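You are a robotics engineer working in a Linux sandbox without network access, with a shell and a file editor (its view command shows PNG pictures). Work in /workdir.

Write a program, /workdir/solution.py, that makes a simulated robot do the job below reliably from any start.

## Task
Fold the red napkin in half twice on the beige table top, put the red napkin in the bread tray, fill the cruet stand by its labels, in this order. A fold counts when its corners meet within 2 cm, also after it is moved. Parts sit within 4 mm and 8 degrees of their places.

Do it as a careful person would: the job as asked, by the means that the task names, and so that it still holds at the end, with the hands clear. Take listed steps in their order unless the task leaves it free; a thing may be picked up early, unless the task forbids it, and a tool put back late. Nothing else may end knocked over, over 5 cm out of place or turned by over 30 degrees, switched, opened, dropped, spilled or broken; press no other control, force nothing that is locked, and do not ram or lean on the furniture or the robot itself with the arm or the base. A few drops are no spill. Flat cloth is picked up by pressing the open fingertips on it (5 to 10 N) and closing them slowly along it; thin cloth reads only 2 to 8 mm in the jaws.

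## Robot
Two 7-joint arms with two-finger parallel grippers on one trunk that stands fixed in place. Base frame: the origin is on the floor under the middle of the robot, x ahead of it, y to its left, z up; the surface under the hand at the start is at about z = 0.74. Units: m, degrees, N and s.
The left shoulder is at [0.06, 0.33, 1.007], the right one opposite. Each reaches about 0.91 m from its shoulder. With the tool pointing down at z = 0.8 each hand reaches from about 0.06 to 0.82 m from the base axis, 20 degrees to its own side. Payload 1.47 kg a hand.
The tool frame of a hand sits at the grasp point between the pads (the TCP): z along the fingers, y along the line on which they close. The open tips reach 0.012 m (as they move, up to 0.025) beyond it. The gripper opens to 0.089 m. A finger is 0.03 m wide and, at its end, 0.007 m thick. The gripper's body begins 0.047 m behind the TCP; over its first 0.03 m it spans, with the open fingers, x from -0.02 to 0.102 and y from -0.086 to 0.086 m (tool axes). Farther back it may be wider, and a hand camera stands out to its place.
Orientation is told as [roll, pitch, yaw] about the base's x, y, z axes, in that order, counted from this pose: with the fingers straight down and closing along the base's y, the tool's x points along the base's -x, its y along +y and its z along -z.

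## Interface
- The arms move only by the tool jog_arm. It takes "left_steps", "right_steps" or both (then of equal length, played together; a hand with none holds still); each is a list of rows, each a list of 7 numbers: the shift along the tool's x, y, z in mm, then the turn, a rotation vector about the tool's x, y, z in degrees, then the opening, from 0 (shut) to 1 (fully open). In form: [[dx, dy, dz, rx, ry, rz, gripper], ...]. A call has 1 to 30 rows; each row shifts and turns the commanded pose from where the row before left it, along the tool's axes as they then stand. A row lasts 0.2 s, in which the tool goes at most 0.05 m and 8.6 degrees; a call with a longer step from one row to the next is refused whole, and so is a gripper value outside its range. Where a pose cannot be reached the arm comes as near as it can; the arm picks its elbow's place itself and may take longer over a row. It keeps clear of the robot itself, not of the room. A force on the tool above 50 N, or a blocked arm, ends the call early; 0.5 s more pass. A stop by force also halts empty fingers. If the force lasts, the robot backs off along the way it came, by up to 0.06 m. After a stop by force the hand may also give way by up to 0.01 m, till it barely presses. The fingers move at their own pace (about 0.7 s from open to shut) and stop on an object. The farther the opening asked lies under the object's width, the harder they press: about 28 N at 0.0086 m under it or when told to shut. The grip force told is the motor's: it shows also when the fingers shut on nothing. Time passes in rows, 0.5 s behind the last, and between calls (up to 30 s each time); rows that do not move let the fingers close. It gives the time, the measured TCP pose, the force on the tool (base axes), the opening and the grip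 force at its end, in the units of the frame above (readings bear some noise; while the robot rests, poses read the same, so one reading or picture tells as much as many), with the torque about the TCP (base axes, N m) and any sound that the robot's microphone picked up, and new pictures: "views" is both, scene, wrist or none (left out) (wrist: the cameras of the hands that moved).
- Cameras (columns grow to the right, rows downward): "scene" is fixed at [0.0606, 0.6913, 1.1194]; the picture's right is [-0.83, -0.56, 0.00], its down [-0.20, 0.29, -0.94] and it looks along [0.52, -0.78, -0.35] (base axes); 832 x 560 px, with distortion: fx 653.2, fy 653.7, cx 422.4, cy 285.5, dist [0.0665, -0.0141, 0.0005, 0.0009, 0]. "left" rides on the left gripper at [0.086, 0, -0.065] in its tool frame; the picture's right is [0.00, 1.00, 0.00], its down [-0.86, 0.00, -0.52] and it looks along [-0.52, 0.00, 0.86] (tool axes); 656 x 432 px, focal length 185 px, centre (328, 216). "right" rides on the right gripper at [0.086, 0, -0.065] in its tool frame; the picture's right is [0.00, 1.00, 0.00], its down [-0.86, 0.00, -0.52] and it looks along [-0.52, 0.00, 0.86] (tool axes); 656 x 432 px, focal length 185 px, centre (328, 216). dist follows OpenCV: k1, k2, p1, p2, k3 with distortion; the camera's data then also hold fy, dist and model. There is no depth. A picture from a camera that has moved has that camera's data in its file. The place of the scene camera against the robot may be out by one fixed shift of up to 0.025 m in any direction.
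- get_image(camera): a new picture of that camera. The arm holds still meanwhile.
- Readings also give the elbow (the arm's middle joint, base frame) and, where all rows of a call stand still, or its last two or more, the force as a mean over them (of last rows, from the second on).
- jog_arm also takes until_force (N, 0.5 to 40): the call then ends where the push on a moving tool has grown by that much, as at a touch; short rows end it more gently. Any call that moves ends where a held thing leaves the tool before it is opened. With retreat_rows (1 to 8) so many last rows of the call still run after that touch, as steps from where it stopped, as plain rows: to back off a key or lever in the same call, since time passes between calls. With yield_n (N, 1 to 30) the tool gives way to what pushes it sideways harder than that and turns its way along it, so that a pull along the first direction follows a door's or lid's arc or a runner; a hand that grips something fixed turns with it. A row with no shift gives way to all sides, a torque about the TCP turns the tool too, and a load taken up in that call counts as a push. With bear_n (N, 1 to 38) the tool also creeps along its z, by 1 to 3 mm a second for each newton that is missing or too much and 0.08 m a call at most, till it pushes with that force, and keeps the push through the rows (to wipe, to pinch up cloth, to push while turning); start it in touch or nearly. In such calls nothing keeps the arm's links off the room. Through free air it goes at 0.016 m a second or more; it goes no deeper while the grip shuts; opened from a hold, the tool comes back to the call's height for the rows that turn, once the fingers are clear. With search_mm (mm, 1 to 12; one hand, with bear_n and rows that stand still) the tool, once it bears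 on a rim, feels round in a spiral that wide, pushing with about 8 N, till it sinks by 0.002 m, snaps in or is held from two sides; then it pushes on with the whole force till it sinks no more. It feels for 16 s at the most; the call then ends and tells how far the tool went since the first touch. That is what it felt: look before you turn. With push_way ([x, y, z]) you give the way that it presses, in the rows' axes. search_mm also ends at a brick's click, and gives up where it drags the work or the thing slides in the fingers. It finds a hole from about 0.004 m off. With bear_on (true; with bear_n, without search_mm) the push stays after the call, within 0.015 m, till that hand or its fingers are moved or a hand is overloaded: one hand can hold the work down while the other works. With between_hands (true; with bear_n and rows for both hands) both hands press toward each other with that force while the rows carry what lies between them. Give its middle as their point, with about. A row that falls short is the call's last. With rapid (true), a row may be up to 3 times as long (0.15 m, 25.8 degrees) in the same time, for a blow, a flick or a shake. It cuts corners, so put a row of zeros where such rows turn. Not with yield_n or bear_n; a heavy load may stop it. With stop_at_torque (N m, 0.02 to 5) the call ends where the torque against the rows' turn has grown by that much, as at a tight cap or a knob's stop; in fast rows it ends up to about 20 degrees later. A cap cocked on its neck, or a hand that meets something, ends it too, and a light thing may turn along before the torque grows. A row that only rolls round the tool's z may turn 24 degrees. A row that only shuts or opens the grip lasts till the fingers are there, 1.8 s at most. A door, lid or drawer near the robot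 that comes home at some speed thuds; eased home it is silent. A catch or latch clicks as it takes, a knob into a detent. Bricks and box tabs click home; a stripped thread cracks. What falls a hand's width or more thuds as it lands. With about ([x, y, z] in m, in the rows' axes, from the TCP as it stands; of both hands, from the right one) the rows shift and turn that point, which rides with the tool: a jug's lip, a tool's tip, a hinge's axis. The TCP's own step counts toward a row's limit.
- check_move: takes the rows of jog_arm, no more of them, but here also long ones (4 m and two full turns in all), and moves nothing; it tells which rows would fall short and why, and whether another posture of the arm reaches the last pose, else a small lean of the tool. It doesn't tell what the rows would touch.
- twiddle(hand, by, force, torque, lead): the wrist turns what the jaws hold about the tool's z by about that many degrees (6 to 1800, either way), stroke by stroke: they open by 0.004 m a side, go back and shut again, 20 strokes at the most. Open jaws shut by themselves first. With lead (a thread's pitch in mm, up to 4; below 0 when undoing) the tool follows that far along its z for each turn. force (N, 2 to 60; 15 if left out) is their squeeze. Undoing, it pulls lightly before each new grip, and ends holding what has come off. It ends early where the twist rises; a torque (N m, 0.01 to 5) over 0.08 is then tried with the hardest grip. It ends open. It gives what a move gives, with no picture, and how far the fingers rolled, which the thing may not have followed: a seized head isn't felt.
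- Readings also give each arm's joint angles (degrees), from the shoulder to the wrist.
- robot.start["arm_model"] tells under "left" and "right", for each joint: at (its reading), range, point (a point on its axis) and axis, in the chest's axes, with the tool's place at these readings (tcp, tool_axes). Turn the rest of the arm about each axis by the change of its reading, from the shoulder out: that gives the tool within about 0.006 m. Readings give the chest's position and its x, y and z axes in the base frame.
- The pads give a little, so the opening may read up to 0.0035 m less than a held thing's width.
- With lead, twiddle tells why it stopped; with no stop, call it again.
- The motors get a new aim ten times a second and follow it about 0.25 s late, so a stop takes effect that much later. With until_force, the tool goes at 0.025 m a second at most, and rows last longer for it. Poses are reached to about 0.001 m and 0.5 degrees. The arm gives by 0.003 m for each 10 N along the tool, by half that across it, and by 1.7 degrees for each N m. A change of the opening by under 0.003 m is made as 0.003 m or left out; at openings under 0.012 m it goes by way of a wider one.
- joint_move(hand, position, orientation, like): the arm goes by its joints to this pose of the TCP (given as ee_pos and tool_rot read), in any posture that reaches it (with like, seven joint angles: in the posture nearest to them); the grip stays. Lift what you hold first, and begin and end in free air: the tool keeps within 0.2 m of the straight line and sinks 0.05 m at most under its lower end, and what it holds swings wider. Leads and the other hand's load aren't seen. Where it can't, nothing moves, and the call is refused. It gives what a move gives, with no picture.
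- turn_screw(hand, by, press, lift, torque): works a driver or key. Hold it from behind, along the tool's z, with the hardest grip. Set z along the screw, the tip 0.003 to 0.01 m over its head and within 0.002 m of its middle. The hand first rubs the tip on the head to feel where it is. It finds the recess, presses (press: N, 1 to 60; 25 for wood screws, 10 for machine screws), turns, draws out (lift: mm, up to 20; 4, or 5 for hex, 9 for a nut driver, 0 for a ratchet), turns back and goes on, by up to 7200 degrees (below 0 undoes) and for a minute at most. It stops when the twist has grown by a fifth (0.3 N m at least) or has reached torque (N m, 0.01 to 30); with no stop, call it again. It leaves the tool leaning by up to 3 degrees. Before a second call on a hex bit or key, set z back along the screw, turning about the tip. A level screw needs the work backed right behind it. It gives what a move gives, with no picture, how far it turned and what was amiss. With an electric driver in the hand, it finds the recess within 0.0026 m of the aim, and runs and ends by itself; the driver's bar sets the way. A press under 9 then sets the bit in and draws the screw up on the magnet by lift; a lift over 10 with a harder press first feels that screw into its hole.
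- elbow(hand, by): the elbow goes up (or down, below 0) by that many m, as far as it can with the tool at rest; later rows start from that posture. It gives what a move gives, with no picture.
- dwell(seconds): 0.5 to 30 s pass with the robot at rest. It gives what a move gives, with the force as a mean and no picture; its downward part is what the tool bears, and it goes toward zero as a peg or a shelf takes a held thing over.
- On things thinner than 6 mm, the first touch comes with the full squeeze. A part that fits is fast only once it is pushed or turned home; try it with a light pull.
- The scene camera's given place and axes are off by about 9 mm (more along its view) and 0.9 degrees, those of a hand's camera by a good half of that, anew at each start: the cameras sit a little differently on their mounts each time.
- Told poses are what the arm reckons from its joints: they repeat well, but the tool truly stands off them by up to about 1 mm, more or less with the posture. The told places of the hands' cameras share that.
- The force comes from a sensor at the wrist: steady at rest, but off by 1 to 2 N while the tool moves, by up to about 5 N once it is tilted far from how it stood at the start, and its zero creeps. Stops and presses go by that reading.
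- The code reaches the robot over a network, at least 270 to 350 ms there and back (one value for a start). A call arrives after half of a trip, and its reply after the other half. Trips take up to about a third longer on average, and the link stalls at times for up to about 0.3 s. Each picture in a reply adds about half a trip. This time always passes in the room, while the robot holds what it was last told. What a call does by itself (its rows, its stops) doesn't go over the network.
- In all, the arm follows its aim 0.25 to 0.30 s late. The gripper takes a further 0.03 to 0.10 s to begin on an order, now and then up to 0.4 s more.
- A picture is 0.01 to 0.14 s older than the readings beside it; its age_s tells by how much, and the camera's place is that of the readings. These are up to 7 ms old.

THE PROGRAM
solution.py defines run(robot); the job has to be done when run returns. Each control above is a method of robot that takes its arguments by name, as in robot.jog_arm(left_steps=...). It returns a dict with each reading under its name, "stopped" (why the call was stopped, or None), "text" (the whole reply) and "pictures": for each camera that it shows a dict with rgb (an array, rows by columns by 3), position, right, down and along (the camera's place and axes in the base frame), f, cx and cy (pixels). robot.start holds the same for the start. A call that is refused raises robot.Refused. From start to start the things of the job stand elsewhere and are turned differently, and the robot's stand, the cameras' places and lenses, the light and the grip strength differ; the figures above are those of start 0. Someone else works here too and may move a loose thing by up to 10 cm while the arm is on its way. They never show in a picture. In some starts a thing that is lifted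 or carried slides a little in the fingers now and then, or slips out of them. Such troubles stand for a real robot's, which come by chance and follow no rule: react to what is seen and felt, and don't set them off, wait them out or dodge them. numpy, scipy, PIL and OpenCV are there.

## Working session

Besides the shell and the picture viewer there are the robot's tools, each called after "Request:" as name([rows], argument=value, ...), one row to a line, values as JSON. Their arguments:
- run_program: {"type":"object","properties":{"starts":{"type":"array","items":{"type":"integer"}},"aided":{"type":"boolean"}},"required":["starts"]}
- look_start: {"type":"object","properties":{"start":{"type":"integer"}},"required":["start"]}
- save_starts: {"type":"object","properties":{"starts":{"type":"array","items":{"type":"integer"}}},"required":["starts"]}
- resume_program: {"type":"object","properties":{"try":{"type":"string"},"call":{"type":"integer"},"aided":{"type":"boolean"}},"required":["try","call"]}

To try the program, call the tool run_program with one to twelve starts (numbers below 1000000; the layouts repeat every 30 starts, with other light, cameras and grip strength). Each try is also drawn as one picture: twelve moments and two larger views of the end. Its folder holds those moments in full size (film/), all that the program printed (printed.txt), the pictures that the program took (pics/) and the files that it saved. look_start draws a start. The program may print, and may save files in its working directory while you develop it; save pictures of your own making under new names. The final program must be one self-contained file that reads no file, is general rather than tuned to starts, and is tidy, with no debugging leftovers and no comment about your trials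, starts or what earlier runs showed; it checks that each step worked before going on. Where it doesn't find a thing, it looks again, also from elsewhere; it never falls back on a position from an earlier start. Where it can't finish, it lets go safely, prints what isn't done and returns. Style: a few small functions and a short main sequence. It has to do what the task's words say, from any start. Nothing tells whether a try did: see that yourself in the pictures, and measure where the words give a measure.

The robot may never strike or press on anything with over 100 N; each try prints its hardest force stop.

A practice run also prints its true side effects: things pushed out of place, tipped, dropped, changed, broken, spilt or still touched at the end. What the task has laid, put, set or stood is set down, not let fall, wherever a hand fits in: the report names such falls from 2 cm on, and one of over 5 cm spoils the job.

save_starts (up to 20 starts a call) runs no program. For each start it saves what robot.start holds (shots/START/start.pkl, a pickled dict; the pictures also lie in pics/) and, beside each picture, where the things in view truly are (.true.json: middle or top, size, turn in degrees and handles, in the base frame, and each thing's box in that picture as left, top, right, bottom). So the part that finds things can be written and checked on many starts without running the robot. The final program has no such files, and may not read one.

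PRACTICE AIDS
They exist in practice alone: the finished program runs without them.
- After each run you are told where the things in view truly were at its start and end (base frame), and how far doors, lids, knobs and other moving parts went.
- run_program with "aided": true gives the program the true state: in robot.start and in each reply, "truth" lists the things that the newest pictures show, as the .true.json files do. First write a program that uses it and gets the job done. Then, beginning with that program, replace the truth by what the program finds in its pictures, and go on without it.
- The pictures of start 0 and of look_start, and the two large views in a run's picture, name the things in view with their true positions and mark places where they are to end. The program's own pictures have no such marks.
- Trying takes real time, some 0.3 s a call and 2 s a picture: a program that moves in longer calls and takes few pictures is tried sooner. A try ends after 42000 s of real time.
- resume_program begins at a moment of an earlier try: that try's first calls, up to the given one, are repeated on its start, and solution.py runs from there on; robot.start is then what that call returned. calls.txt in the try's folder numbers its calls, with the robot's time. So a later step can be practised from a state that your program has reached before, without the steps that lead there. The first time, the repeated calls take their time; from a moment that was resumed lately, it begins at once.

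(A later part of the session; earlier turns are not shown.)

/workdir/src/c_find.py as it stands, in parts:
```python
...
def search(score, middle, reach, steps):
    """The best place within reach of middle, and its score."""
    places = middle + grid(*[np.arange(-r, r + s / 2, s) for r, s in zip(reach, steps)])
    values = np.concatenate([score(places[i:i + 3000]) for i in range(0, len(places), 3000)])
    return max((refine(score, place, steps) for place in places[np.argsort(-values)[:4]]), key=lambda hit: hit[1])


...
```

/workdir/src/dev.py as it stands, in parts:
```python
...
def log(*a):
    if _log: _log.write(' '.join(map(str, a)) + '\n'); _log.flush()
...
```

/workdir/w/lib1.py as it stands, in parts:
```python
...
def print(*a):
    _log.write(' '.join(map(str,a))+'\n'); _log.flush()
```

```bash
cd /workdir; cat > w/f4.py <<'EOF'
import sys,re,ast,glob,numpy as np
np.set_printoptions(precision=0,suppress=True,linewidth=200)
norm=lambda v:np.linalg.norm(v,axis=-1)
def lacks(C):
    best=None
    for i in range(4):
        a,o,b=C[i-1,:2],C[i-2,:2],C[i-3,:2]; q=abs(norm(a-o)-.326)+abs(norm(b-o)-.326)+abs(norm(a-b)-.463)
        if best is None or q<best[0]:
            d=C[i,:2]-(a+b-o); ua,ub=(o-b)/norm(o-b),(o-a)/norm(o-a); best=(q,i,d@ua,d@ub)
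    return best
for run in sorted(glob.glob('runs/'+sys.argv[1])):
    L=open(run+'/log.txt').read().split('\n'); out=[]
    get=lambda l:np.array(ast.literal_eval(re.search(r'\[\[.*?\]\]',l).group(0)))
    C=None
    for i,l in enumerate(L):
        if re.match(r'ROUND \d',l):
            C=get(L[i+1]); a=float(l.split()[5])
            if a>.8:
                q,k,x,y=lacks(C); out.append('ok' if max(x,y)<.015 and q<.035 else f'c{k}(>{(k-1)%4}:{1000*x:.0f} >{(k+1)%4}:{1000*y:.0f}{" +" if q>.035 else ""})')
            else: out.append('.')
        if l.startswith('pair') and l.split()[1]!='S':
            P=[np.array([float(x) for x in s.split()])[:2] for s in re.findall(r'\[(.*?)\]',l)]
            out.append(('H' if l.split()[1]=='True' else 'T')+''.join(str(norm(C[:,:2]-p).argmin()) if norm(C[:,:2]-p).min()<.06 else '?' for p in P))
    print(run[-3:],int(run.split('start')[1])%30,' '.join(out))
EOF
python3 w/f4.py '02[5-8]*'
```

```text
135 15 . T32 . H3? c1(>0:57 >2:42) H30 c1(>0:50 >2:42) H23 ok
t38 8 . T3? . H12 c1(>0:-20 >2:43)
t45 15 . T3? . H12 c3(>2:79 >0:40) H03 c3(>2:101 >0:33) H12 c3(>2:54 >0:39) H10 c3(>2:54 >0:39) H10 c3(>2:58 >0:64)
t79 19 . T0? . H12 c2(>1:119 >3:51 +) H03 ok
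rt8 8 . T3? . H12 c2(>1:46 >3:40 +)
t98 8 . T3? . H12 c2(>1:94 >3:32) H03 ok
128 8 . T3? . H12 c2(>1:101 >3:57 +) H03 ok ok
139 19 . T02 . T12 . H?3 . H12 c3(>2:55 >0:4) H03 c3(>2:32 >0:11) H12 ok ok
158 8 . T3? . H12 ok ok
165 15 . T3? . H12 c3(>2:39 >0:2) H03 c0(>3:-6 >1:24) ok
169 19 . T02 . H01 . H12 c2(>1:-11 >3:48) c2(>1:-9 >3:44) H03 c0(>3:10 >1:35) c0(>3:11 >1:25)
195 15 . T3? . H12 ok ok
248 8 . T3? . H12 c2(>1:96 >3:25 +) H03 ok
255 15 . T32 . T12 . H01 c1(>0:47 >2:16 +) H21 c1(>0:42 >2:26 +) H30 ok
259 19 . T02 . T12 . H1? . H10 ok
278 8 . T3? . H12 c1(>0:-41 >2:36 +) H03 c3(>2:20 >0:59) c3(>2:14 >0:60) H23 c3(>2:14 >0:60) H10 c3(>2:24 >0:25)
285 15 . T3? . H12 ok
289 19 . T02 . T1? . H10 . H03 c1(>0:59 >2:54) H03 c0(>3:-5 >1:95 +) H03 c0(>3:6 >1:116 +) H03
308 8 . T3? . H12 c1(>0:-2 >2:27) c1(>0:-0 >2:18)
315 15 . T32 . T12 . H12 ok ok
319 19 . T02 . T01 . H32 c2(>1:86 >3:35 +) H01 ok ok
338 8 . T3? . T1? . H03 . H12 c3(>2:31 >0:92 +) H01 ok
345 15 . T3? . H12 ok
349 19 . T02 . H?1 . H12 ok
368 8 . T3? . T1? . H03 ok ok
375 15 . T3? . H12 ok ok
379 19 . T02 . H?1 . H?1 . H?2 c3(>2:37 >0:58) c3(>2:5 >0:65 +) H12 ok
398 8 . T3? . H12 ok
405 15 . T3? . H12 ok ok
409 19 . T02 . T12 . H0? . H12 c3(>2:13 >0:16 +) H32 c3(>2:18 >0:19 +) H01 c3(>2:4 >0:19) ok
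428 8 . T3? . H12 c2(>1:136 >3:55 +) H03 ok
435 15 . T3? . H12 ok ok
439 19 . T02 . T12 . T02 . T0? . H12 c3(>2:22 >0:-20 +) H03 c2(>1:31 >3:21 +) c2(>1:27 >3:23 +) H23 c2(>1:43 >3:38)
458 8 . T3? . H12 c2(>1:57 >3:30) c2(>1:59 >3:12) H03 ok ok
465 15 . T3? . H1? c2(>1:100 >3:93) c2(>1:109 >3:81) H03 ok
469 19 . T02 . H1? . H10 c0(>3:43 >1:4) c0(>3:52 >1:9) H30 c0(>3:43 >1:35) c0(>3:42 >1:31)
```

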